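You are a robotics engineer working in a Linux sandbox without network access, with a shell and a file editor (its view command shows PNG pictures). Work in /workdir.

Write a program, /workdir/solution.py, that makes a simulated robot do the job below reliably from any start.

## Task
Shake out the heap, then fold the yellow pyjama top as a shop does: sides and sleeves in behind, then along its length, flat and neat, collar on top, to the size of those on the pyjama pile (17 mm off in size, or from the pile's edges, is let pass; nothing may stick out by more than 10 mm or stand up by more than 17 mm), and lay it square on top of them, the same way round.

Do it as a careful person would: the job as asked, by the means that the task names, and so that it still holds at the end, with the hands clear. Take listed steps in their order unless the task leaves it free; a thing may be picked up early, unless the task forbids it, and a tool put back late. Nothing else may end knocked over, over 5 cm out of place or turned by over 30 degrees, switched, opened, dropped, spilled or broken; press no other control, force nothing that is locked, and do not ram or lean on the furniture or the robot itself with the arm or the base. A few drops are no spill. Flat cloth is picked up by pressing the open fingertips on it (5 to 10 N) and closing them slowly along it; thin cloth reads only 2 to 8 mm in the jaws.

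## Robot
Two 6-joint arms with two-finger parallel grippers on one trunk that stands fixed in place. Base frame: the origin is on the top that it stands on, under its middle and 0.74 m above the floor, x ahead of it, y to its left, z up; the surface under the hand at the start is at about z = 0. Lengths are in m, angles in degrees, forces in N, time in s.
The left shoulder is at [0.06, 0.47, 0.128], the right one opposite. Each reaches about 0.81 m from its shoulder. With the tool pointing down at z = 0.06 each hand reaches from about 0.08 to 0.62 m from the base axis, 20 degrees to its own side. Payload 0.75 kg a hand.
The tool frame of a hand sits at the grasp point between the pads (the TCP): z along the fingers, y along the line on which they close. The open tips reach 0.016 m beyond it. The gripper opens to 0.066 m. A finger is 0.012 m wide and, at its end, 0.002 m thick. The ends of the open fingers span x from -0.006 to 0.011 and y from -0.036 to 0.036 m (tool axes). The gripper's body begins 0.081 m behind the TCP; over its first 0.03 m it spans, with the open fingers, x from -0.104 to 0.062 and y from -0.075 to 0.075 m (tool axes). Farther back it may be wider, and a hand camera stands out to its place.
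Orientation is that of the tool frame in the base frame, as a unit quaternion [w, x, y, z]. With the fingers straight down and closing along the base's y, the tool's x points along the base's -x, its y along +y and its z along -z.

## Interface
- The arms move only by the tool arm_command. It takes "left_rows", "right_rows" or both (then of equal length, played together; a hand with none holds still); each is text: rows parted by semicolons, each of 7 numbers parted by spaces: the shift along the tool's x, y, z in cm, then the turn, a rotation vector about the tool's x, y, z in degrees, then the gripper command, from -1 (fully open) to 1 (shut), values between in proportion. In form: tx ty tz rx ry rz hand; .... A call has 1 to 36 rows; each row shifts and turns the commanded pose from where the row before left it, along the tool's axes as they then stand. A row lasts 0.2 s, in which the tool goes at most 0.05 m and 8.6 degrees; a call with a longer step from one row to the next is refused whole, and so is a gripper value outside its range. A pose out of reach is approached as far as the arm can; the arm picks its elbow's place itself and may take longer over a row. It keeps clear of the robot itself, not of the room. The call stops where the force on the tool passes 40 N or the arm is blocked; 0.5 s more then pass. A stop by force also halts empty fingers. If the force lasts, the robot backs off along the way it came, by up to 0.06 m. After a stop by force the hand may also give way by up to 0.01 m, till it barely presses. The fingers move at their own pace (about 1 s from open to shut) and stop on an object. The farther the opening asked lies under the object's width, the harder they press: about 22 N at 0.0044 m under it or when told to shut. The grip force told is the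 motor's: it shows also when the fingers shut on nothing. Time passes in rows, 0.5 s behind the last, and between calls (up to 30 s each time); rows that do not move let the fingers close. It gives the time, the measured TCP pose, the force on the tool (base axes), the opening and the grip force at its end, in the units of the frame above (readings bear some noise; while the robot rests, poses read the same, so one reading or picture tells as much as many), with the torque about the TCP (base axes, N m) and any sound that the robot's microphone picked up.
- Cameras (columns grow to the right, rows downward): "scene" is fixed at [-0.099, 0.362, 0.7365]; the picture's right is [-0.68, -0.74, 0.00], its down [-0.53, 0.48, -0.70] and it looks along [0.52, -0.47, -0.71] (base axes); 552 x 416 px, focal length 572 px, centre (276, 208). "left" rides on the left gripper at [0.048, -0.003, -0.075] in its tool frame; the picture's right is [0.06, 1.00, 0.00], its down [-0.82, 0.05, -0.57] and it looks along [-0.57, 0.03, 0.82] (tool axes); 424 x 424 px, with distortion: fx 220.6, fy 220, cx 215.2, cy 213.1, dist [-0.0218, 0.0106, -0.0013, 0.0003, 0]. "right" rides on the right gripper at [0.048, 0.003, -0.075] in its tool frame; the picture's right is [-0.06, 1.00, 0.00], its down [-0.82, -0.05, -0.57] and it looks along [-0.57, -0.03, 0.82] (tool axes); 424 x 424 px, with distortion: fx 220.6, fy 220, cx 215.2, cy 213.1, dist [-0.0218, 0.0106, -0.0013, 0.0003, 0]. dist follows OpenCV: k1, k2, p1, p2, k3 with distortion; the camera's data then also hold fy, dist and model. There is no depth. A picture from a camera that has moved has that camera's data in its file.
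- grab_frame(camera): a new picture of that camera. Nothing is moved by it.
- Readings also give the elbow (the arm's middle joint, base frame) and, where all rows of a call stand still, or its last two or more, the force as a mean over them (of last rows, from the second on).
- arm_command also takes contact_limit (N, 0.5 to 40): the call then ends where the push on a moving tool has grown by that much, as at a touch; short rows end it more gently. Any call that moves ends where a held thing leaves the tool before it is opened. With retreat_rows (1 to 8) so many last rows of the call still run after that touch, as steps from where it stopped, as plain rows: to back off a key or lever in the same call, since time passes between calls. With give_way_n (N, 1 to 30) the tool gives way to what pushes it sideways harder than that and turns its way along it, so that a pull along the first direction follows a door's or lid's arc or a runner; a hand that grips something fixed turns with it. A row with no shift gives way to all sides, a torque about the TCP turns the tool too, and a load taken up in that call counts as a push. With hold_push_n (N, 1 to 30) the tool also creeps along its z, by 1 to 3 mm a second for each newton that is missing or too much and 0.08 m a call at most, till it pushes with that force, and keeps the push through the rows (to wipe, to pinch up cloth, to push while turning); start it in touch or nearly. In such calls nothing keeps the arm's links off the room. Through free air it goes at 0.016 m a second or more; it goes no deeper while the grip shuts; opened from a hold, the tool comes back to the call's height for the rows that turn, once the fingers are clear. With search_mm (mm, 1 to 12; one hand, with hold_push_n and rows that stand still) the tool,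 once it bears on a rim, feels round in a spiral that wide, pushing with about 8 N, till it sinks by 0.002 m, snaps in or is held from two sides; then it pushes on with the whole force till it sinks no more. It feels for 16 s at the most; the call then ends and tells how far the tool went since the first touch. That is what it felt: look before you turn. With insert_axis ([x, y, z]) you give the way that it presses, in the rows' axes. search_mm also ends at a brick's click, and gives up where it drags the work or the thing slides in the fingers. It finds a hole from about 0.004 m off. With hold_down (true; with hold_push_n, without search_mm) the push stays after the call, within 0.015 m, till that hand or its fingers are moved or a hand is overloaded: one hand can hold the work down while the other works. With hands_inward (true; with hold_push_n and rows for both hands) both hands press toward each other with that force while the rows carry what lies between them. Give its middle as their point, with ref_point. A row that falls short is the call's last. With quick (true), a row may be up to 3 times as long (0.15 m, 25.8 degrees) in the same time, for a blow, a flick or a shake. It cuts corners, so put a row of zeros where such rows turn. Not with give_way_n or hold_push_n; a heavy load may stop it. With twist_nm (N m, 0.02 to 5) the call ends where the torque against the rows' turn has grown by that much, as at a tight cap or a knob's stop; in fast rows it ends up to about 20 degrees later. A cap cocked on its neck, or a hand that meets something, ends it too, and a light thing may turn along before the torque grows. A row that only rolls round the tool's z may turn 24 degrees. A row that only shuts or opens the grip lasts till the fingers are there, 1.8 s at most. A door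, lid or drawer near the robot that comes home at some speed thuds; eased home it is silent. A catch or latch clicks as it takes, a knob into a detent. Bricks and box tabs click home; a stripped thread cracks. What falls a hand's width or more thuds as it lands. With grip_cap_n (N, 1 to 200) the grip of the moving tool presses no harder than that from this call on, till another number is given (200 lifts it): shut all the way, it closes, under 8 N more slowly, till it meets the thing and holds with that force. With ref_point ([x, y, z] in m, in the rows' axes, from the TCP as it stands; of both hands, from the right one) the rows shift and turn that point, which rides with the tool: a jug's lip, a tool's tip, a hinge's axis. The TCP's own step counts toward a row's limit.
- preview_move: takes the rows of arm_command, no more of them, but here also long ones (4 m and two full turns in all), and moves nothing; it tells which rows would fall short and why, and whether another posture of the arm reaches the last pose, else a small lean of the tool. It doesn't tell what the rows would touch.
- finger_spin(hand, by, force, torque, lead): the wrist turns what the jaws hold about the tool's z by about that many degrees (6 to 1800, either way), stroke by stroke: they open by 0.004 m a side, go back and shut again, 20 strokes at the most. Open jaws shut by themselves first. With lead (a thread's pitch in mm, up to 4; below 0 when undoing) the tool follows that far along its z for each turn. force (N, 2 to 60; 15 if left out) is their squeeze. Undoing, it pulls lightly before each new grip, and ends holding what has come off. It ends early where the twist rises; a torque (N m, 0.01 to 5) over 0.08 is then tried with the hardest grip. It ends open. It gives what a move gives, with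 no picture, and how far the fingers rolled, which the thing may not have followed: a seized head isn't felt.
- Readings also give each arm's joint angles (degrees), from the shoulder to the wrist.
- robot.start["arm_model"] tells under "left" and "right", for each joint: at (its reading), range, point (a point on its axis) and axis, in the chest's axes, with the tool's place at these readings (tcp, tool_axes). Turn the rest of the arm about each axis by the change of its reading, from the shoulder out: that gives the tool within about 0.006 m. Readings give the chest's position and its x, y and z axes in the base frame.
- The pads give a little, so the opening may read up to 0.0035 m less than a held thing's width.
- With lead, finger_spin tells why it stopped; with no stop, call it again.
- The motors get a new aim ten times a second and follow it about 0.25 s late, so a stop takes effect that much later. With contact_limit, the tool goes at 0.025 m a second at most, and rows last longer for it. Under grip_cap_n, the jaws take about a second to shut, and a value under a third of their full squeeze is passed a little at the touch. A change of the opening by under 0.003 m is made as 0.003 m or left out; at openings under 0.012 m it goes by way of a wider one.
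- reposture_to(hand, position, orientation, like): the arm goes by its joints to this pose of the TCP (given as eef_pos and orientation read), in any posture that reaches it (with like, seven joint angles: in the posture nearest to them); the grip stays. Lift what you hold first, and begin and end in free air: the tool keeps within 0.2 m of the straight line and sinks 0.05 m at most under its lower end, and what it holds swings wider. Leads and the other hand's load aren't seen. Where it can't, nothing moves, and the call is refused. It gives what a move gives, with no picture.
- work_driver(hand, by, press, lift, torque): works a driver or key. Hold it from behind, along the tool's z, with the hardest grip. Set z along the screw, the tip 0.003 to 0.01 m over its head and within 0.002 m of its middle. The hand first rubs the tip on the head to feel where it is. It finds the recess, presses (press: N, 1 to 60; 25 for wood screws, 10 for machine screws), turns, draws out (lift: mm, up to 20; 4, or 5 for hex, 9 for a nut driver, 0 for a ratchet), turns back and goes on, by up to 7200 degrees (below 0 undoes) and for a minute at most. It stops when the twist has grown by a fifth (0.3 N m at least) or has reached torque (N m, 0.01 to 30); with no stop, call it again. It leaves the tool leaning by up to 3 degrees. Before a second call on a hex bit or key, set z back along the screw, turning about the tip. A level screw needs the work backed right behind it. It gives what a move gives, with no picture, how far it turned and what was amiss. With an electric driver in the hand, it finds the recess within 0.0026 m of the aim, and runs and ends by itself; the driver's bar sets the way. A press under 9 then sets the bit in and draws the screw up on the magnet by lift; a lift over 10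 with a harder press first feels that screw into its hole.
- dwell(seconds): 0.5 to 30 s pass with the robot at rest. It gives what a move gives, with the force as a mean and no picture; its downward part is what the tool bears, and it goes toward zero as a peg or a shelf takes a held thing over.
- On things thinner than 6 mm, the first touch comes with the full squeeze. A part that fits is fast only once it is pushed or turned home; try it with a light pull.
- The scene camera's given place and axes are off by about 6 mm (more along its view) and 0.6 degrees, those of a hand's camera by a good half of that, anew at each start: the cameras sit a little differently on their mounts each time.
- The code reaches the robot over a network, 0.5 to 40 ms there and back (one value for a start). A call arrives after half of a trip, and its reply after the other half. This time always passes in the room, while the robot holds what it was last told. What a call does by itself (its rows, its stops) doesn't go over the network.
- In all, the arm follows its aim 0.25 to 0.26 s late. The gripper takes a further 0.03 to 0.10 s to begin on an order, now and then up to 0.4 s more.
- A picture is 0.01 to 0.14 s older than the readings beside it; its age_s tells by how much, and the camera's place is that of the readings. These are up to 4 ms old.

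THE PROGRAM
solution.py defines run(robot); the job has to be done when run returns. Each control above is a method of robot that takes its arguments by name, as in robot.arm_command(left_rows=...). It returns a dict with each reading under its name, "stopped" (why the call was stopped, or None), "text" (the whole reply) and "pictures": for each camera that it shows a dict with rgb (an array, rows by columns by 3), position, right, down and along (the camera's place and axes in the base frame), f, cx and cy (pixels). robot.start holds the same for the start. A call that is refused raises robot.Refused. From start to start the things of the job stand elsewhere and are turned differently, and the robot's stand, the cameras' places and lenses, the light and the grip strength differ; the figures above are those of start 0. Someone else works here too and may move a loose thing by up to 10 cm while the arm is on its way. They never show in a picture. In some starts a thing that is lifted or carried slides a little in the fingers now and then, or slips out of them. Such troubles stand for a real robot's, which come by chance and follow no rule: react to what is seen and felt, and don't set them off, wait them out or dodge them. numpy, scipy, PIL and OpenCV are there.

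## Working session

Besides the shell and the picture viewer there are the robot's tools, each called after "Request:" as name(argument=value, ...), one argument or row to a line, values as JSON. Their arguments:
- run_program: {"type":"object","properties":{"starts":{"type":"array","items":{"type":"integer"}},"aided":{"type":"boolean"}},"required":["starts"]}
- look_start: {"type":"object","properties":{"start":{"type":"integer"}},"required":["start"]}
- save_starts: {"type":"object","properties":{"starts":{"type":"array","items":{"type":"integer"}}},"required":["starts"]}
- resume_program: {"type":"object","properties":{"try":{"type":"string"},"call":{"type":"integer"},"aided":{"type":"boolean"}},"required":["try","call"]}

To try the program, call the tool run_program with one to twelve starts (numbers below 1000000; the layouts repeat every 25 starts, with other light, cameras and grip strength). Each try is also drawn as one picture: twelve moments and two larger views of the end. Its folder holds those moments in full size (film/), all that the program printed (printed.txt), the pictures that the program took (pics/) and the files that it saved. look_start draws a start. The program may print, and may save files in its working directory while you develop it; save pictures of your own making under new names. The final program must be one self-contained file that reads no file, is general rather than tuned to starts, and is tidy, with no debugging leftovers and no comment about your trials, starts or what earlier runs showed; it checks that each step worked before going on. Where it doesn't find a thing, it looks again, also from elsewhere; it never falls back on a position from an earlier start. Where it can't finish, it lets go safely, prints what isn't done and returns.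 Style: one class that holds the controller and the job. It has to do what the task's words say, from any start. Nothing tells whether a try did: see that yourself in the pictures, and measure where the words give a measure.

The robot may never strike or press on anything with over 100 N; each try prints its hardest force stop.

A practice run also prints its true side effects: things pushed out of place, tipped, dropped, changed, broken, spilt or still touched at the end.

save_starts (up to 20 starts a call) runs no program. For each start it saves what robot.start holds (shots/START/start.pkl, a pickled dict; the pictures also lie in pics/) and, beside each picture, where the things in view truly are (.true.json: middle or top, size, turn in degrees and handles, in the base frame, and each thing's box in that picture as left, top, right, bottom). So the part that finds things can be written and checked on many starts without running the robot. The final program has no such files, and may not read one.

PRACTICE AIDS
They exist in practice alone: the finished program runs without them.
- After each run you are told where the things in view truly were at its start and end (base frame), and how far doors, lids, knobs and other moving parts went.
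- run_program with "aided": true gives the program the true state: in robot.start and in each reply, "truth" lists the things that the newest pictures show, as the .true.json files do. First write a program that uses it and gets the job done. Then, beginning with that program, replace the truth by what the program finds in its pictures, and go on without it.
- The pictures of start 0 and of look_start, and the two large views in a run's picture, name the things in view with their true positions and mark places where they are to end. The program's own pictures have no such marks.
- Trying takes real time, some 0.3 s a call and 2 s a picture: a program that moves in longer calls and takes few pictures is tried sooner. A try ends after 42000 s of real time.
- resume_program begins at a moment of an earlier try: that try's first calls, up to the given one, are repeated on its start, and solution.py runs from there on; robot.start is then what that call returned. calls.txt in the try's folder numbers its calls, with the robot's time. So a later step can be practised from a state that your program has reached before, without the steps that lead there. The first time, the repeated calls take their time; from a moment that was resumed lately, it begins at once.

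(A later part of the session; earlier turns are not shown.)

```bash
cd /workdir/dev; sed -n 1,520p job.py
```

```text
class Job:
    """Drives the two arms and their cameras through the job."""

    def __init__(self, robot):
        self.robot, self.reply = robot, robot.start
        self.errors = {camera: np.zeros(12) for camera in HANDS + ("scene",)}
        self.sent = {hand: self.reading(hand) for hand in HANDS}
        self.opening = {hand: FULL_OPENING for hand in HANDS}
        self.pressed = set()  # Hands whose aim has shifted by pressing.
        self.cloth = None  # The top as last seen, until it is touched.
        self.free_end = None  # The heading toward the end by which the top is best shaken open.
        self.home = self.pile = None  # Where the pile belongs, and where it is.
        self.undone = "shaking out the heap"

    # ---- Arms. Plans are made in true poses; the arms are told, and read, poses that carry their joints' errors.

    def reading(self, hand):
        return vec(*self.reply[hand + "_eef_pos"]), Rotation.from_quat(np.roll(self.reply[hand + "_orientation"], -1)).as_matrix()

    def with_errors(self, hand, pose, sign):
        return forward_kinematics(hand, inverse_kinematics(hand, *pose) + sign * np.degrees(self.errors[hand][:6]))[:2]

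    def aim(self, hand):
        """The true pose that the hand was last sent to."""
        return self.with_errors(hand, self.sent[hand], 1)

    def tips(self, hand):
        """Where the fingertips truly are."""
        p, R = self.with_errors(hand, self.reading(hand), 1)
        return p + TIP * R[:, 2]

    def here(self, hand):
        """The fingertips' place and the axes that the hand was last sent to."""
        p, R = self.aim(hand)
        return p + TIP * R[:, 2], R

    def gap(self, hand):
        return self.reply[hand + "_finger_gap"]

    def send(self, paths, **options):
        """Plays a list of true poses with openings per hand; returns why it was stopped, if it was."""
        reach = 3 if options.get("quick") else 1
        rows, ends = {hand: [] for hand in paths}, {hand: [] for hand in paths}
        last = {hand: self.sent[hand] for hand in paths}
        for steps in zip(*paths.values()):
            goals = {hand: self.with_errors(hand, step[:2], -1) for hand, step in zip(paths, steps)}
            parts = max(rows_between(last[hand], goals[hand], 0.0495 * reach, 8.5 * reach) for hand in paths)
            for hand, step in zip(paths, steps):
                for p, R in [between(last[hand], goals[hand], k / parts) for k in range(1, parts + 1)]:
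                    q, S = last[hand]
                    numbers = (*(100 * (p - q) @ S), *np.degrees(rotvec(S.T @ R)), 1 - 2 * step[2] / FULL_OPENING)
                    rows[hand].append(" ".join(f"{number:.4f}" for number in numbers))
                    ends[hand].append(((p, R), step[2]))
                    last[hand] = p, R
        for first in range(0, max(map(len, rows.values())), 36):
            self.reply = self.robot.arm_command(**{hand + "_rows": "; ".join(rows[hand][first:first + 36]) for hand in paths}, **options)
            for hand in paths:
                self.sent[hand], self.opening[hand] = ends[hand][first:first + 36][-1]
            if self.reply["stopped"]:
                self.sent.update({hand: self.reading(hand) for hand in paths})
                return self.reply["stopped"]
        return None

    def route(self, legs, start=None):
        """Poses, row by row, along straight legs; raises where an arm cannot follow or the hands come too near.

        A leg maps hands to (fingertip position, axes, opening), and may hold a "pace" (m a row) and a least number of "rows".
        """
        hands = [hand for hand in HANDS if any(hand in leg for leg in legs)]
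        now = {hand: (start or {}).get(hand) or (*self.aim(hand), self.opening[hand]) for hand in HANDS}
        paths = {hand: [] for hand in hands}
        for leg in legs:
            goals = dict(now)
            rolls = {hand: inverse_kinematics(hand, *now[hand][:2])[5] for hand in hands}
            for lean in range(0, 45, 4):
                for hand in set(hands) & set(leg):
                    tips, R, opening = leg[hand]
                    goals[hand] = (*reaching(hand, tips, turn(along(-90 * SIDE[hand] - 90), lean) @ R, rolls[hand]), opening)
                if clearance(goals["left"][:2], goals["right"][:2]) > 0.03:
                    break
            count = max(leg.get("rows", 1), *(rows_between(now[hand], goals[hand], leg.get("pace", 0.047), 8.2 * max(1, leg.get("pace", 0) / 0.05))
                                              for hand in hands))
            for hand in hands:
                for k in range(1, count + 1):
                    p, R = between(now[hand], goals[hand], k / count)
                    R = leant_into_reach(hand, p, R, 0.2, rolls[hand])
                    rolls[hand] = inverse_kinematics(hand, p, R)[5]
                    paths[hand].append((p, R, goals[hand][2]))
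            now = goals
        if not self.apart(paths):
            raise RuntimeError("the hands would meet")
        return paths

    def apart(self, paths):
        count = max(map(len, paths.values()))
        left, right = (paths.get(hand) or [self.aim(hand)] * count for hand in HANDS)
        return all(np.linalg.norm(a[0] - b[0]) > 0.45 or clearance(a[:2], b[:2]) > 0.015 for a, b in zip(left, right))

    def move(self, *legs, **options):
        return self.send(self.route(legs), **options)

    def swing(self, goals):
        """Takes empty hands through free air, by their joints, to (TCP, axes, opening)."""
        ends = {hand: (inverse_kinematics(hand, *self.aim(hand)), inverse_kinematics(hand, *goal[:2])) for hand, goal in goals.items()}

        def poses(hand, count):
            return [forward_kinematics(hand, off_the_wall(hand, q))[:2] for q in np.linspace(*ends[hand], count + 1)]

        count = max(1, *(math.ceil(1.05 * sum(rows_between(a, b, 0.00495, 0.85) for a, b in zip(way, way[1:])) / 10)
                         for way in (poses(hand, 4) for hand in goals)))
        paths = {hand: [(*pose, goals[hand][2]) for pose in poses(hand, count)[1:]] for hand in goals}
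        if len(paths) == 2 and not self.apart(paths):
            first = next((hand for hand in HANDS if self.apart({hand: paths[hand]})), None)
            if first is None:
                raise RuntimeError("the hands would meet")
            self.swing({first: goals[first]})
            return self.swing({hand: goals[hand] for hand in goals if hand != first})
        if self.send(paths):
            raise RuntimeError("a hand was held up on its way")
        for hand in goals:
            if hand in self.pressed or np.linalg.norm(self.reading(hand)[0] - self.sent[hand][0]) > 0.02:
                self.settle(hand)

    # ---- Cameras.

    def take(self, camera):
        picture = dict(self.robot.grab_frame(camera=camera)["pictures"][camera], camera=camera)
        picture["position"], picture["axes"] = vec(*picture["position"]), camera_axes(picture)
        if camera in HANDS:
            picture["joints"] = vec(*self.reply[camera + "_joint angles"])[[0, 1, 3, 4, 5, 6]] * JOINT_SIGN[camera]
        return picture

    def placed(self, picture):
        picture["place"], picture["view"] = corrected_camera(picture, self.errors[picture["camera"]])
        picture["layers"] = colour_layers(picture)
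        return picture

    def view_from(self, views):
        """Pictures from poses (TCP, axes) of one hand or both."""
        self.swing({hand: (*pose, FULL_OPENING) for hand, pose in views.items()})
        return [self.take(hand) for hand in views]

    def park(self, *hands):
        self.swing({hand: (*view_pose(hand, vec(0.33, 0.33 * SIDE[hand], 0.34), vec(0.33, 0.0, 0.0)), FULL_OPENING) for hand in hands})

    def settle(self, hand):
        """Restates the hand's aim outright, as pressing shifts it by an amount that is not told."""
        p, R = self.sent[hand]
        self.reply = self.robot.reposture_to(hand=hand, position=p.tolist(), orientation=np.roll(Rotation.from_matrix(R).as_quat(), 1).tolist(),
                                             like=list(self.reply[hand + "_joint angles"]))
        self.pressed.discard(hand)

    def take_bearings(self):
        """Looks at the table from many sides, and finds the errors of the joints from what the pictures have in common."""
        pictures = []
        for rounds in range(3):
            for hand in HANDS:
                self.park(*HANDS)
                for pose in bearing_views(hand, rounds):
                    pictures += self.view_from({hand: pose})
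                pictures.append(self.take("scene"))
            self.errors, support = calibrate(pictures)
            if min(support[hand] for hand in HANDS) > 500:
                return [self.placed(picture) for picture in pictures if picture["camera"] in HANDS]
        raise RuntimeError("the cameras show too little to take their bearings from")

    def survey(self, centre, radius=0.25, level=0.0):
        """Pictures of the table round a centre, by both hands."""
        pictures, height = [], min(0.38, level + 0.05 + 1.3 * radius)
        for ahead, across in ((-1, -0.3), (0, 0.3), (1, 0.0)):
            pictures += self.view_from({
                hand: view_pose(hand, vec(centre[0] - 0.03 + 0.4 * ahead * radius, centre[1] + (0.09 + 0.32 * radius) * SIDE[hand], height),
                                vec(centre[0] + 0.55 * ahead * radius, centre[1] - across * radius * SIDE[hand], level))
                for hand in HANDS})
        return [self.placed(picture) for picture in pictures]

    def look_down(self, centre, level):
        """Pictures by the right hand from all round a place that is too far for the left."""
        pictures = []
        for ahead, across in ((-0.1, 0.0), (0.0, 0.09), (-0.02, -0.1), (0.05, 0.0)):
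            target = vec(centre[0], centre[1], level)
            pictures += self.view_from({"right": view_pose("right", target + (ahead, across, 0.25), target)})
        return [self.placed(picture) for picture in pictures]

    def look(self, centre, radius, height, level=0.0):
        """The top as it lies now, outlined at a height; where it is not all in view, looks from elsewhere too."""
        pictures = self.survey(centre, radius, level)
        for elsewhere in ((0.35, 0.05), (0.35, -0.2), (0.35, 0.25), None):
            self.cloth = cloth_in(pictures, height)
            if self.cloth["whole"]:
                return self.cloth
            if elsewhere:
                pictures += self.survey(elsewhere)
        raise RuntimeError("the yellow top is not to be seen")

    # ---- Taking hold of cloth, carrying it and letting it go.

    def pinch(self, grasps, style=EDGE_PINCH, goals=None, level=0.0, doubt=0.0):
        """Presses the open fingertips on the cloth and closes them along it, deeper in after a miss.

        A grasp is (point of the edge, direction into the cloth), on a surface at `level` or up to `doubt` higher.
        Returns how far from the edge each hand holds.
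        """
        grasps = {hand: (edge + (level + doubt) * UP, inward) for hand, (edge, inward) in grasps.items()}
        axes, poses = pinch_axes(grasps, style.depth * style.sweep, style.tilt, goals), {}
        for hand, (edge, inward) in grasps.items():
            closing = axes[hand][:, 1] * np.sign(axes[hand][:, 1] @ inward)
            inward, sweep = unit(closing * (1, 1, 0)), style.opening / 2 * closing * (1, 1, -1)
            poses[hand] = edge + style.depth * inward - sweep + 0.005 * UP, inward, style.sweep * sweep
        self.swing({hand: (*reaching(hand, poses[hand][0] + 0.12 * UP, R), style.opening) for hand, R in axes.items()})
        cloth, self.cloth = self.cloth, None
        if cloth and not doubt and bared(cloth, [self.placed(self.take(hand)) for hand in grasps]) > 0.001:
            raise RuntimeError("the top has been moved")
        self.move({hand: (poses[hand][0] + 0.025 * UP, R, style.opening) for hand, R in axes.items()})
        depths = {}
        for hand, R in axes.items():
            centre, inward, sweep = poses[hand]
            for deeper, aside in ((0, 0), (0.004, 0.004), (0.008, -0.004), (0.013, 0)):
                tips = centre + deeper * inward + aside * np.cross(UP, inward)
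                self.move({hand: (tips + 0.016 * UP, R, style.opening)}, {"rows": 2, hand: (tips, R, style.opening)})
                self.press_and_close(hand, sweep, doubt)
                if 0.0015 <= self.gap(hand) < 0.02:
                    depths[hand] = style.depth + deeper
                    break
                place, opening = self.here(hand)[0], self.gap(hand) + 0.02
                self.move({hand: (place, R, opening)}, {hand: (place + 0.02 * UP, R, opening)})
            else:
                raise RuntimeError("the fingers get no hold on the cloth")
        return depths

    def press_and_close(self, hand, shift, doubt):
        (p, R), opening = self.aim(hand), self.opening[hand]
        count = max(6, round(opening / 0.0075))
        path = [(p, R, opening)] * (5 + round(doubt / 0.004))
        path += [(p + min(k, count) / count * shift, R, opening * max(0, 1 - (k - 1) / count)) for k in range(1, count + 3)]
        self.pressed.add(hand)
        if self.send({hand: path}, hold_push_n=PRESS, insert_axis=(-R[2]).round(4).tolist()):
            self.send({hand: [(*self.aim(hand), 0.0)]})
        else:
            p, R = self.sent[hand]
            self.sent[hand] = vec(p[0], p[1], self.reading(hand)[0][2] - 0.005), R

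    def holds(self, hand):
        return self.opening[hand] < 0.01 and self.gap(hand) > 0.0006

    def carry(self, *legs, **options):
        paths = self.route(legs)
        if self.send(paths, **options) or not all(map(self.holds, paths)):
            raise RuntimeError("the cloth has slipped or caught")

    def shifted(self, shift, hands=HANDS):
        """A leg that moves shut hands alike."""
        return {"rows": 2, **{hand: (self.here(hand)[0] + shift, self.here(hand)[1], 0.0) for hand in hands}}

    def let_go(self, aways, opening=0.035, rise=0.04):
        """Opens the fingers and draws them away and up."""
        now = {hand: self.here(hand) for hand in aways}
        self.move({hand: (p, R, opening) for hand, (p, R) in now.items()},
                  {"rows": 2, "pace": 0.02, **{hand: (p + aways[hand] + rise * UP, R, opening) for hand, (p, R) in now.items()}},
                  {hand: (p + aways[hand] + 0.12 * UP, R, opening) for hand, (p, R) in now.items()})

    def put_down(self):
        """Lowers whatever the hands still hold, trailing it if it hangs, and takes them up, open."""
        holding = [hand for hand in HANDS if self.holds(hand)]
        for hand in HANDS:
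            if hand not in holding and (self.opening[hand] < 0.01 or self.here(hand)[0][2] < 0.1):
                with contextlib.suppress(RuntimeError):
                    self.let_go({hand: 0.03 * SIDE[hand] * along(90)})
                    self.park(hand)
< truncated lines 270-271 >
...lf.here(hand)[0] for hand in holding], 0)
            if middle[2] > 0.2:
                middle[:2], shift = (0.5 if middle[0] < 0.35 else 0.2, 0.07), -middle
            else:
                shift = -middle
            middle[2] = min(middle[2], 0.025 + self.level_at(middle))
            with contextlib.suppress(RuntimeError):
                self.move(self.shifted(middle + shift, holding))
            self.send({hand: [(*self.aim(hand), 0.035)] for hand in holding})
            self.let_go({hand: 0.0 for hand in holding})

    def persist(self, look, act):
        """Looks, and acts on what is seen; after a miss or a slip lets go and does both again."""
        for last in (False, False, True):
            seen = look()
            try:
                act(seen)
                return seen
            except RuntimeError as trouble:
                if last:
                    raise
                print(f"While {self.undone}, {trouble}.")
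                self.put_down()

    def pair(self, centre, span, axes, facing=0.0, **more):
        """A leg that takes the shut hands to either side of a point, turned together to face a heading."""
        return {**more, **{hand: (vec(*centre) + SIDE[hand] * span / 2 * along(facing + 90), turn(UP, facing) @ axes[hand], 0.0)
                           for hand in HANDS}}

    def take_end(self, end, left_side, half, goal, facing_there=0.0):
        """Pinches a square end with both hands, the left one on the given side of it, so that they can take it to a goal.

        Returns the hands' axes as for facing straight ahead, the heading they face, and how deep they hold.
        """
        facing = wrapped(end["heading"] + 90 - 90 * left_side)
        depths = self.pinch({hand: (spot(end, 0.0, left_side * SIDE[hand] * half), along(end["heading"])) for hand in HANDS},
                            goals={hand: (vec(*goal[:2], 0) + SIDE[hand] * half * along(facing_there + 90), facing_there - facing)
                                   for hand in HANDS})
        return {hand: turn(UP, -facing) @ self.here(hand)[1] for hand in HANDS}, facing, depths

    def hang(self, centre, span, axes, facing):
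        """Lifts the cloth until it hangs free, and turns it to face straight ahead."""
        turning = ((1, 0.0, 0.14), (0.7, 0.03, 0.26), (0.35, 0.05, 0.36)) if abs(facing) > 45 else ()
        self.carry(self.shifted(0.05 * UP), *(self.pair((0.34, y, z), span, axes, share * facing) for share, y, z in turning),
                   self.pair(centre, span, axes))

    def shake(self, centre, span, axes):
        self.carry(*(self.pair(centre + ahead * along(0), span, axes, pace=0.15) for ahead in (0.06, -0.06, 0.06, -0.06, 0.0)), quick=True)

    # ---- The pile. Only the right arm reaches it where it belongs, so it is slid to the middle for the laying on, and back.

    def level_at(self, point):
        """The height of what lies under a point: the pile or the table."""
        over = self.pile and np.all(np.abs(seen_from(self.pile, point)) < (self.pile["length"] / 2 + 0.02, self.pile["width"] / 2 + 0.02))
        return PILE_TOP if over else 0.0

    def find_pile(self, expected):
        """Looks at the pile from close by; where it is not as expected, searches within the right arm's reach."""
        places = [vec(x, y, 0) for y in (-0.38, -0.12) for x in (0.25, 0.45)]
        for place in ([expected["middle"]] if expected else []) + places:
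            for _ in range(2):
                pile = pile_in(self.look_down(place, PILE_TOP))
                if pile is None:
                    break
                if pile["fit"] > 0.75 and np.linalg.norm(pile["middle"] - place) < 0.06:
                    return pile
                place = pile["middle"]
        raise RuntimeError("the pile is not to be seen")

    def find_stack(self, expected):
        """The pile's pose, going by the yellow top that lies on it."""
        for place in (expected["middle"], (expected["middle"] + self.home["middle"]) / 2, vec(0.35, -0.2, 0)):
            patch = cloth_in(self.look_down(place, PILE_TOP), PILE_TOP + 0.014)["patch"]
            end = area(patch) > 0.03 and square_end(patch, expected["width"], 0.15, expected["heading"])
            if end:
                return dict(expected, middle=spot(end, end["length"] / 2, 0), heading=end["heading"])
        raise RuntimeError("the top is not to be seen on the pile")

    def slide(self, goal):
        """Slides the pile along an arc toward a goal pose, with two open fingertips against its side."""
        way, planned = possible_way(self.pile, goal)
        for hand, poses in planned:
            self.park(*HANDS)
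            (start, first), back = poses[0], unit(poses[-2][0] - poses[-1][0])
            self.swing({hand: (*reaching(hand, start + 0.14 * UP, first), FULL_OPENING)})
            stopped = (self.move({hand: (start + 0.02 * UP, first, FULL_OPENING)}, {"rows": 2, hand: (start, first, FULL_OPENING)})
                       or self.move(*({"pace": 0.014, hand: (p, R, FULL_OPENING)} for p, R in poses[1:])))
            place, R = self.here(hand)
            self.move({hand: (place + 0.025 * back + 0.01 * UP, R, FULL_OPENING)}, {hand: (place + 0.03 * back + 0.14 * UP, R, FULL_OPENING)})
            if stopped:
                break
        self.pile = slid(self.pile, way)

    def bring_pile(self, goal, find):
        """Slides the pile to a goal pose, again where it is seen to have fallen short."""
        for _ in range(3):
            if near(self.pile, goal):
                return
            self.slide(goal)
            self.pile = find(self.pile)
        if not near(self.pile, goal):
            raise RuntimeError("the pile does not slide as it should")

    # ---- Shaking out and laying flat.

    def see_heap(self, earlier):
        cloth = cloth_in(earlier, 0.02)
        centre = centre_of(self.look(centre_of(cloth["patch"]) if cloth["whole"] else (0.33, 0.0), 0.25, 0.02)["patch"])
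        pictures = self.survey(centre, 0.15)
        sharp, rough = footprint(earlier + pictures), footprint(pictures)
        self.cloth = dict(self.cloth, patch=sharp if area(sharp) > 0.7 * area(rough) else rough, height=0.006)
        return self.cloth["patch"]

    def spread_heap(self, patch):
        """Takes the heap by the cuffs that poke out at its far ends, shakes it out and lays it down."""
        ends = dict(zip(HANDS, sorted(far_ends(patch), key=lambda end: -end[1])))
        inward = {hand: tip_of(patch, end) for hand, end in ends.items()}
        self.pinch({hand: (vec(*ends[hand], 0) + 0.018 * inward[hand], np.cross(UP, inward[hand])) for hand in HANDS}, CUFF_PINCH)
        axes = {hand: turn_to(inward[hand], 90) @ self.here(hand)[1] for hand in HANDS}
        self.carry(self.shifted(0.06 * UP))
        y, span = 0.04, 0.43
        try:
            self.carry(self.pair((0.33, y, 0.25), 0.30, axes), self.pair((0.38, y, 0.45), span, axes))
            self.shake(vec(0.38, y, 0.45), span, axes)
            self.carry(*(self.pair((x, y, z), span, axes) for x, z in ((0.58, 0.38), (0.55, 0.31), (0.21, 0.02))))
            self.let_go({hand: 0.03 * SIDE[hand] * along(90) for hand in HANDS})
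        except RuntimeError:
            self.put_down()

    def see_tangle(self):
        cloth = self.look((0.36, 0.0), 0.25, 0.008)
        centre = centre_of(cloth["patch"])
        level = self.level_at(centre)
        return self.look(centre, 0.18, level + 0.012, level)["patch"] if level else cloth["patch"]

    def shake_open(self, patch):
        """Takes the top, however it lies, by two corners; stretches and shakes it, and lays it so that its other end falls open."""
        edge, ends = outline(patch), far_ends(patch)
        if self.free_end is not None:
            corners = [edge[np.argmax(edge @ along(self.free_end + skew)[:2])] for skew in (-45, 45)]
            ends = corners if np.linalg.norm(corners[0] - corners[1]) > 0.14 else ends
        ends, self.free_end = dict(zip(HANDS, sorted((vec(*end, 0) for end in ends), key=lambda end: -end[1]))), None
        facing, span = heading_of(ends["left"] - ends["right"]) - 90, np.clip(np.linalg.norm(ends["left"] - ends["right"]) - 0.03, 0.15, 0.42)
        inward = {hand: tip_of(patch, end[:2]) for hand, end in ends.items()}
        levels = [self.level_at(end) for end in ends.values()]
        self.pinch({hand: (ends[hand], inward[hand]) for hand in HANDS}, OPENING_PINCH,
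                   {hand: (vec(0.3, 0.1 + SIDE[hand] * span / 2, 0), -facing) for hand in HANDS}, min(levels), np.ptp(levels) + 0.025)
        axes = {hand: upright(turn(UP, -facing) @ self.here(hand)[1]) for hand in HANDS}
        centre = vec(0.4, 0.08, 0.46)
        self.hang(centre, span, axes, facing)
        self.shake(centre, span, axes)
        if span < BODY_WIDTH - 0.03:
            self.move(self.pair(centre, BODY_WIDTH - 0.02, axes), contact_limit=9)
            span = np.linalg.norm(self.tips("left") - self.tips("right")) - 0.01
            self.shake(centre, span, axes)
        self.carry(*(self.pair((x, 0.09, z), span, axes, pace=0.04) for x, z in ((0.56, 0.42), (0.55, 0.36), (0.2, 0.02))))
        self.let_go({hand: -0.025 * along(0) for hand in HANDS})
        self.free_end = 0.0

    def lay_by_hem(self, top, left_side, hem_far):
        """Hangs the top from its hem, shakes it and lays it along the table, clear of the pile."""
        half, y = top["width"] / 2 - 0.016, np.clip(self.home["outline"][:, 1].max() + 0.296, 0.045, 0.062 if hem_far else 0.1)
        span, (first, last, way) = 2 * half + 0.012, (0.097, 0.535, 1) if hem_far else (0.62, 0.18, -1)
        axes, facing, _ = self.take_end(top, left_side, half, (min(first, last), y))
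        if abs(facing) > 45:
            axes = {hand: upright(axes[hand]) for hand in HANDS}
        centre = vec(0.3 if hem_far else 0.45, y, 0.47)
        self.hang(centre, span, axes, facing)
        self.shake(centre, span, axes)
        self.carry(self.pair((first, y, 0.45), span, axes, rows=7), self.pair((first, y, 0.45), span, axes, rows=3),
                   self.pair((first + way * 0.03, y, 0.4), span, axes, rows=2),
                   self.pair((last - way * 0.03, y, 0.035), span, axes, pace=0.04), self.pair((last, y, 0.008), span, axes, rows=2))
        self.let_go({hand: 0.025 * way * along(0) for hand in HANDS})
        self.free_end = 180.0 if hem_far else 0.0

    def lay_across(self, top, left_side):
        """Puts the hem down a quarter turn round, where each hand can take the corner that the other had."""
        half = top["width"] / 2 - 0.016
        axes, facing, _ = self.take_end(top, left_side, half, (0.34, 0.1), -90.0)
        axes, span = {hand: upright(axes[hand]) for hand in HANDS}, 2 * half + 0.012
        turning = ((0.08, 0.43, -30), (0.13, 0.44, -60), (0.2, 0.42, -90), (0.17, 0.33, -90), (0.2, 0.19, -90), (0.02, 0.03, -90))
        self.carry(self.shifted(0.05 * UP), self.pair((0.36, 0.05, 0.36), span, axes, facing),
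                   *(self.pair((0.34, y, z), span, axes, heading) for y, z, heading in turning),
                   self.pair((0.34, -0.01, 0.01), span, axes, -90, rows=2))
        self.let_go({hand: 0.025 * along(-90) for hand in HANDS})
        self.free_end = 90.0

    def smooth_sleeve(self, top, side):
        """Holds the body down with one hand and strokes a sleeve outward with the other, which turns back a curled cuff."""
        hand = hand_for(top, side)
        holder, level = OTHER[hand], 0.01 * UP
        start, goal, hold = spot(top, 0.345, 0.115 * side), spot(top, 0.305, 0.27 * side), spot(top, 0.345, -0.085 * side)
        spots, openings = {hand: start, holder: hold}, {hand: 0.03, holder: 0.05}
        axes = pinch_axes({hand: (start, np.cross(UP, goal - start)), holder: (hold, along(top["heading"]))})

        def leg(places, **more):
            return {**more, **{each: (place, axes[each], openings[each]) for each, place in places.items()}}

        self.swing({each: (*reaching(each, spots[each] + 0.13 * UP, axes[each]), openings[each]) for each in HANDS})
        self.move(leg({each: spots[each] + 0.03 * UP for each in HANDS}), leg({holder: hold + 0.005 * UP, hand: start + level}, rows=2))
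        self.pressed.update(HANDS)
        self.send({holder: [(*self.aim(holder), openings[holder])] * 4}, hold_push_n=12, hold_down=True,
                  insert_axis=(-axes[holder][2]).round(4).tolist())
        self.move(leg({hand: 0.35 * start + 0.65 * goal + level}, pace=0.02), leg({hand: goal + 0.02 * UP}, pace=0.01))
        self.move(leg({each: self.here(each)[0] + 0.13 * UP for each in HANDS}))

    def see_top(self, laid):
        """The top by its hem, or None if no hem shows. `laid` tells how it was last put down: "along", "across" or otherwise."""
        cloth = self.look((0.36, 0.05), 0.25, 0.002)
        top = square_end(cloth["patch"], BODY_WIDTH, {"along": 0.22, "across": 0.07}.get(laid, 0.14), self.free_end if laid else None)
        if not top or top["fit"] < 0.8 or abs(top["width"] - BODY_WIDTH) > 0.035 or laid == "along" and top["length"] < FLAT_LENGTH - 0.03:
            return None
        return dict(top, face_up=area(cloth["white"]) > MOON_AREA,
                    curled=[side for side in (1, -1) if (side * top["local"][:, 1]).max() < SLEEVE_REACH])

    def lay_flat(self):
        """Lays the top by its hem, one way and the other, until it lies flat, front down, with its collar toward the robot."""
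        laid = None
        for _ in range(10):
            try:
                top = self.see_top(laid)
                if top and laid == "along" and top["curled"]:
                    for side in top["curled"]:
                        self.smooth_sleeve(top, side)
                    top = self.see_top(laid)
                if top is None:
                    laid = self.shake_open(self.cloth["patch"])
                    continue
                if laid == "along" and ready_to_fold(top):
                    return top
                left_side = 1 if laid == "across" or top["face_up"] else -1
                if abs(wrapped(top["heading"] + 90 - 90 * left_side)) > 115:
                    self.lay_across(top, -left_side)
                    laid = "across"
                else:
                    self.lay_by_hem(top, left_side, abs(top["heading"]) < 135)
                    laid = "along"
            except RuntimeError as trouble:
                print(f"While {self.undone}, {trouble}.")
                laid = None
                self.put_down()
        raise RuntimeError("the top does not come to lie flat")

    # ---- Folding.

    def fold_point(self, top, side, start, goal, rise, level):
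        """Pinches the edge at (length, aside) on one side, and lays that point of the edge at the goal."""
        hand, inward = hand_for(top, side), -side * along(top["heading"] + 90)
        self.park(*HANDS)
        depth = self.pinch({hand: (spot(top, start[0], side * start[1]), inward)})[hand]
```

```bash
cd /workdir/dev; sed -n 520,642p job.py; cat core_plan.py
```

```text
        depth = self.pinch({hand: (spot(top, start[0], side * start[1]), inward)})[hand]
        place, R = self.here(hand)
        self.carry(*({"pace": 0.035, hand: (p, R, 0.0)} for p in arch(place, spot(top, goal[0], side * (goal[1] + depth), level), rise)))
        self.let_go({hand: 0.02 * inward}, 0.028)

    def see_sides(self, top):
        return seen_from(top, outline(self.look(spot(top, 0.21, 0), 0.22, 0.004)["patch"]))

    def fold_sides(self, top):
        """Folds the sides in over the back, first at the hem and then by the sleeves."""
        width = self.home["width"]
        for side in (1, -1):
            goal = 0.025, width - HEM_ALLOWANCE - top["width"] / 2
            self.persist(lambda: self.see_sides(top),
                         lambda local: self.fold_point(top, side, (0.025, breadth(local, side, 0.025)), goal, 0.068, 0.012))
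        for side, level in ((1, 0.016), (-1, 0.022)):
            length, aside = cuff_of(top["local"], side)
            goal, rise = (length - 0.02, width - SLEEVE_ALLOWANCE - aside), 0.85 * (aside - width / 2 - EDGE_PINCH.depth)
            self.persist(lambda: self.see_sides(top), lambda local: self.fold_point(top, side, cuff_of(local, side), goal, rise, level))

    def see_strip(self, top):
        strip = square_end(self.look(spot(top, 0.21, 0), 0.2, 0.009)["patch"], self.home["width"], 0.3, top["heading"])
        if not strip or strip["length"] < FLAT_LENGTH - 0.01 or not straight(strip, self.home["width"], 0.08):
            raise RuntimeError("the sides have not come to lie straight")
        return strip

    def fold_length(self, strip):
        """Lays the hem over toward the shoulders."""
        half, inward = min(strip["width"], 0.2) / 2 - 0.022, along(strip["heading"])
        lower_half = strip["length"] - self.home["length"] - EXTRA_LENGTH
        depths = self.take_end(strip, -1, half, spot(strip, 0.38, 0))[2]
        arches = {hand: arch(self.here(hand)[0], spot(strip, 2 * lower_half - depths[hand] - 0.002, -SIDE[hand] * half, 0.022), 0.135)
                  for hand in HANDS}
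        self.carry(*({"pace": 0.04, **{hand: (p, self.here(hand)[1], 0.0) for hand, p in zip(arches, places)}} for places in zip(*arches.values())))
        self.let_go({hand: 0.01 * inward for hand in HANDS}, 0.03)

    def see_pack(self, strip):
        """The folded top by its fold, and how far from that its hem lies."""
        patch = self.look(spot(strip, 0.32, 0), 0.11, 0.014)["patch"]
        pack = square_end(patch, self.home["width"], 0.17, strip["heading"])
        if not pack or abs(pack["length"] - self.home["length"] - EXTRA_LENGTH) > 0.02 or not straight(pack, self.home["width"], 0.06):
            raise RuntimeError("the top has not come to the pile's size")
        return dict(pack, hem=strip["length"] - pack["length"] - FOLD_ALLOWANCE, outline=outline(patch))

    # ---- Laying it on the pile.

    def lay_on_pile(self, pack):
        """Lifts the folded top by all the layers of its open end, which turns its front up, and lays it on the pile from the fold on."""
        pile, length = self.pile, pack["hem"] - CORNER_BACK
        grasps = {hand: (spot(pack, length, -SIDE[hand] * breadth(pack["local"], -SIDE[hand], length)),
                         along(pack["heading"] + 180 - SIDE[hand] * CORNER_SKEW)) for hand in HANDS}
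        self.pinch(grasps, CORNER_PINCH, {hand: (spot(pile, 0.05, 0.075 * SIDE[hand]), pile["heading"] - heading_of(grasps[hand][1]))
                                          for hand in HANDS})
        held = {hand: seen_from(pack, self.tips(hand)) for hand in HANDS}
        axes = {hand: turn(UP, -heading_of(grasps[hand][1])) @ upright(self.here(hand)[1]) for hand in HANDS}
        hang = np.mean([held[hand][0] for hand in HANDS])

        def leg(frame, ahead, high, skew=0.0, **more):
            return {"pace": 0.03, **more, **{hand: (spot(frame, ahead + held[hand][0] - hang, TAUT * SIDE[hand] - held[hand][1], high),
                                                    turn(UP, frame["heading"] + SIDE[hand] * skew) @ axes[hand], 0.0) for hand in HANDS}}

        lift = {"middle": spot(pack, hang, 0), "heading": pack["heading"] + 180}
        self.carry(self.shifted(0.04 * UP + 0.005 * along(lift["heading"])), leg(lift, 0.25 * hang, 0.65 * hang + 0.02, -CORNER_SKEW / 2),
                   leg(lift, 0.7 * hang, hang + PILE_TOP + 0.04))
        fold = -(pack["length"] - SHORTENING) / 2
        landing, last, skew = fold - LANDING, fold + hang + PULL, UNTWIST * CORNER_SKEW
        over = leg(pile, landing - 0.005, PILE_TOP + hang + 0.03)
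        self.carry(over, dict(over, rows=3))
        self.carry(leg(pile, landing + 0.005, PILE_TOP + hang - 0.005),
                   *(leg(pile, landing + share * (last - landing), PILE_TOP + LAY_LEVEL + high * hang, share * skew)
                     for share, high in ((0.55, 0.58), (0.92, 0.12), (1, 0))),
                   leg(pile, last, PILE_TOP + LAY_LEVEL, skew, rows=2))
        self.let_go({hand: BRUSH * along(pile["heading"] + SIDE[hand] * skew) for hand in HANDS}, 0.032, 0.008)
        self.free_end = pile["heading"]

    def check_stack(self, leeway):
        """Raises unless the top lies on the pile front up, of its size and square with it."""
        cloth = self.look(self.pile["middle"], 0.11, PILE_TOP + 0.014, PILE_TOP + 0.008)
        beyond = overhangs(self.pile, cloth["patch"])
        if np.abs(beyond).max() > leeway or np.abs(beyond.reshape(2, 2).sum(1)).max() > leeway:
            raise RuntimeError("the top has not come to lie square on the pile")
        if area(cloth["white"]) < MOON_AREA:
            raise RuntimeError("the top's front does not show")

    # ---- The job.

    def fold_and_stack(self, leeway):
        self.undone = "laying the top flat"
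        top = self.lay_flat()
        self.undone = "folding the top"
        self.fold_sides(top)
        strip = self.persist(lambda: self.see_strip(top), self.fold_length)
        pack = self.see_pack(strip)
        self.undone = "laying the top on the pile"
        self.home = self.pile = self.find_pile(self.pile)
        self.bring_pile(slid(self.pile, way_into_reach(self.pile, pack["outline"][::5])), self.find_pile)
        self.persist(lambda: self.see_pack(strip), self.lay_on_pile)
        self.check_stack(leeway)

    def work(self):
        pictures = self.take_bearings()
        self.home = self.pile = self.find_pile(pile_in(pictures))
        self.persist(lambda: self.see_heap(pictures), self.spread_heap)
        for attempt in range(ATTEMPTS):
            try:
                self.fold_and_stack(LEEWAY)
                break
            except RuntimeError as trouble:
                if attempt == ATTEMPTS - 1:
                    raise
                print(f"While {self.undone}, {trouble}: shaking it out anew.")
                self.put_down()
                self.persist(self.see_tangle, self.shake_open)
                self.bring_pile(self.home, self.find_pile)
        self.undone = "sliding the pile back to its place"
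        self.bring_pile(self.home, self.find_stack)
        self.park(*HANDS)

    def give_up(self):
        """Lets go of the top, puts the pile back and takes the hands clear, each as far as it can be done."""
        for step in (self.put_down, lambda: self.pile and self.bring_pile(self.home, lambda expected: expected), lambda: self.park(*HANDS)):
            with contextlib.suppress(RuntimeError, self.robot.Refused):
                step()
def hand_for(end, side):
    """The hand that is nearer to a side of cloth which lies along the table."""
    return "left" if side * along(end["heading"] + 90)[1] > 0 else "right"


def ready_to_fold(top):
    return (not top["face_up"] and not top["curled"] and top["fit"] > 0.93 and top["length"] > FLAT_LENGTH
            and abs(top["heading"]) > 171 and top["middle"][0] < 0.58)


def straight(end, width, short):
    """Whether folded cloth has even sides about a width apart, up to `short` of its far end."""
    sides = np.array([[breadth(end["local"], side, length) for length in np.arange(0.02, end["length"] - short, 0.01)] for side in (1, -1)])
    return np.ptp(sides, axis=1).max() < 0.024 and abs(sides.max(1).sum() - width) < 0.026


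def arch(start, goal, rise):
    """Points on the way over which an edge is folded, with a rest at the goal."""
    return [start + (goal - start) * (1 - math.cos(a)) / 2 + rise * math.sin(a) * UP for a in np.radians([36, 72, 108, 144, 180, 180])]


def near(pile, goal):
    ahead, aside = seen_from(goal, pile["middle"])
    return abs(aside) < 0.022 and math.hypot(ahead, aside) < 0.04 and abs(wrapped(pile["heading"] - goal["heading"])) < 15


def slid(pile, way, share=1.0):
    """The pile after a share of a way: (distance to its left, its turn)."""
    distance, twist = share * way[0], share * way[1]
    chord = distance * np.sinc(twist / 360) * along(pile["heading"] + 90 + twist / 2)
    return dict(pile, middle=pile["middle"] + chord, heading=pile["heading"] + twist)


def way_to(pile, goal):
    """The way that comes nearest to bringing the pile to a goal pose."""
    def misses(way):
        there = slid(pile, way)
        return np.append((there["middle"] - goal["middle"])[:2], 0.0015 * wrapped(there["heading"] - goal["heading"]))

    distance, twist = least_squares(misses, (seen_from(pile, goal["middle"])[1], 0.0), x_scale=(0.01, 5)).x
    return distance, np.clip(twist, -300 * abs(distance), 300 * abs(distance))


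def pushing_point(way):
    """Where, along the pile's side, a push makes it take a way."""
    return 0.014 * math.radians(way[1]) / way[0]


def pushing(hand, pile, way, first, last, leans):
    """Fingertip poses that steer the pile between two shares of a way, or None if the hand cannot follow."""
    side = -math.copysign(1, way[0])
    stages = [(slid(pile, way, first), 0.036)] + [(slid(pile, way, share), -0.006) for share in np.linspace(first, last, 6)]
    for nearer, lean, yaw in itertools.product((0.0, 0.025), leans, (90, -90)):
        point = np.clip(pushing_point(way), -0.065, 0.045) - nearer
        poses = [(spot(stage, max(point, -0.065), side * (pile["width"] / 2 + gap), 0.012),
                  tool_axes(stage["heading"] + yaw, lean, stage["heading"] - 90 * side)) for stage, gap in stages]
        if all(feasible(hand, p - TIP * R[:, 2], R) for p, R in poses):
            if np.ptp([inverse_kinematics(hand, p - TIP * R[:, 2], R)[5] for p, R in poses]) < 180:
                return poses
    return None


def pushes(pile, way, tiers=3):
    """The hands and their poses that slide the pile, in one push or two; None if they cannot.

    Fingers that lean well back touch the lowest top alone, so that the others ride on it.
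    """
    for leans, share in itertools.product(((30, 35, 25, 40, 45, 50), (20, 15, 10), (5, 0))[:tiers], (0.0, 0.4, 0.6, 0.25)):
        rest = pushing("right", pile, way, share, 1.0, leans)
        first = rest and share and pushing("left", pile, way, 0.0, share, (30, 40, 50, 58))
        if rest and (first or not share):
            return [(hand, poses) for hand, poses in (("left", first), ("right", rest)) if poses]
    return None


def possible_way(pile, goal):
    """The way that the hands can follow which is most like the best one toward a goal pose, with its pushes."""
    distance, twist = way_to(pile, goal)
    for share, more in itertools.product((1.0, 0.93, 0.75, 0.5), (0, -4, 4, -8, 8, -13, 13)):
        way = share * distance, share * (twist + more)
        planned = pushes(pile, way)
        if planned:
            return way, planned
    raise RuntimeError("the hands cannot get behind the pile")


def way_into_reach(pile, cloth):
    """The way on which to slide the pile so that both hands reach it, short of the cloth and with a way back."""
    options = []
    for way in itertools.product(np.arange(0.03, 0.36, 0.015), range(-60, 61, 5)):
        there = slid(pile, way)
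        room = np.hypot(*np.maximum(0, np.abs(seen_from(there, cloth)) - (pile["length"] / 2, pile["width"] / 2)).T).min()
        first, last = (spot(there, ahead, 0.075) - SHOULDER["left"] for ahead in (-0.12, 0.085))
        reach = max(np.hypot(*first[:2]) - 0.02, np.hypot(*last[:2]))
        cramped = max(0, 0.19 - np.hypot(*(spot(there, -0.115, -0.075) - SHOULDER["right"])[:2]))
        if room > 0.025 and first[0] > 0.0 and reach < 0.75 and there["middle"][1] < cloth[:, 1].min() and abs(pushing_point(way)) < 0.075:
            options.append((10 * max(0, reach - 0.66) + 10 * max(0, 0.08 - first[0]) + 10 * cramped + 0.5 * way[0]
                            + 0.0015 * abs(way[1]) / way[0], way))
    for _, way in sorted(options):
        if pushes(pile, way, 2) and pushes(slid(pile, way), way_to(slid(pile, way), pile), 2):
            return way
    raise RuntimeError("the pile cannot be brought within reach of both hands")
```

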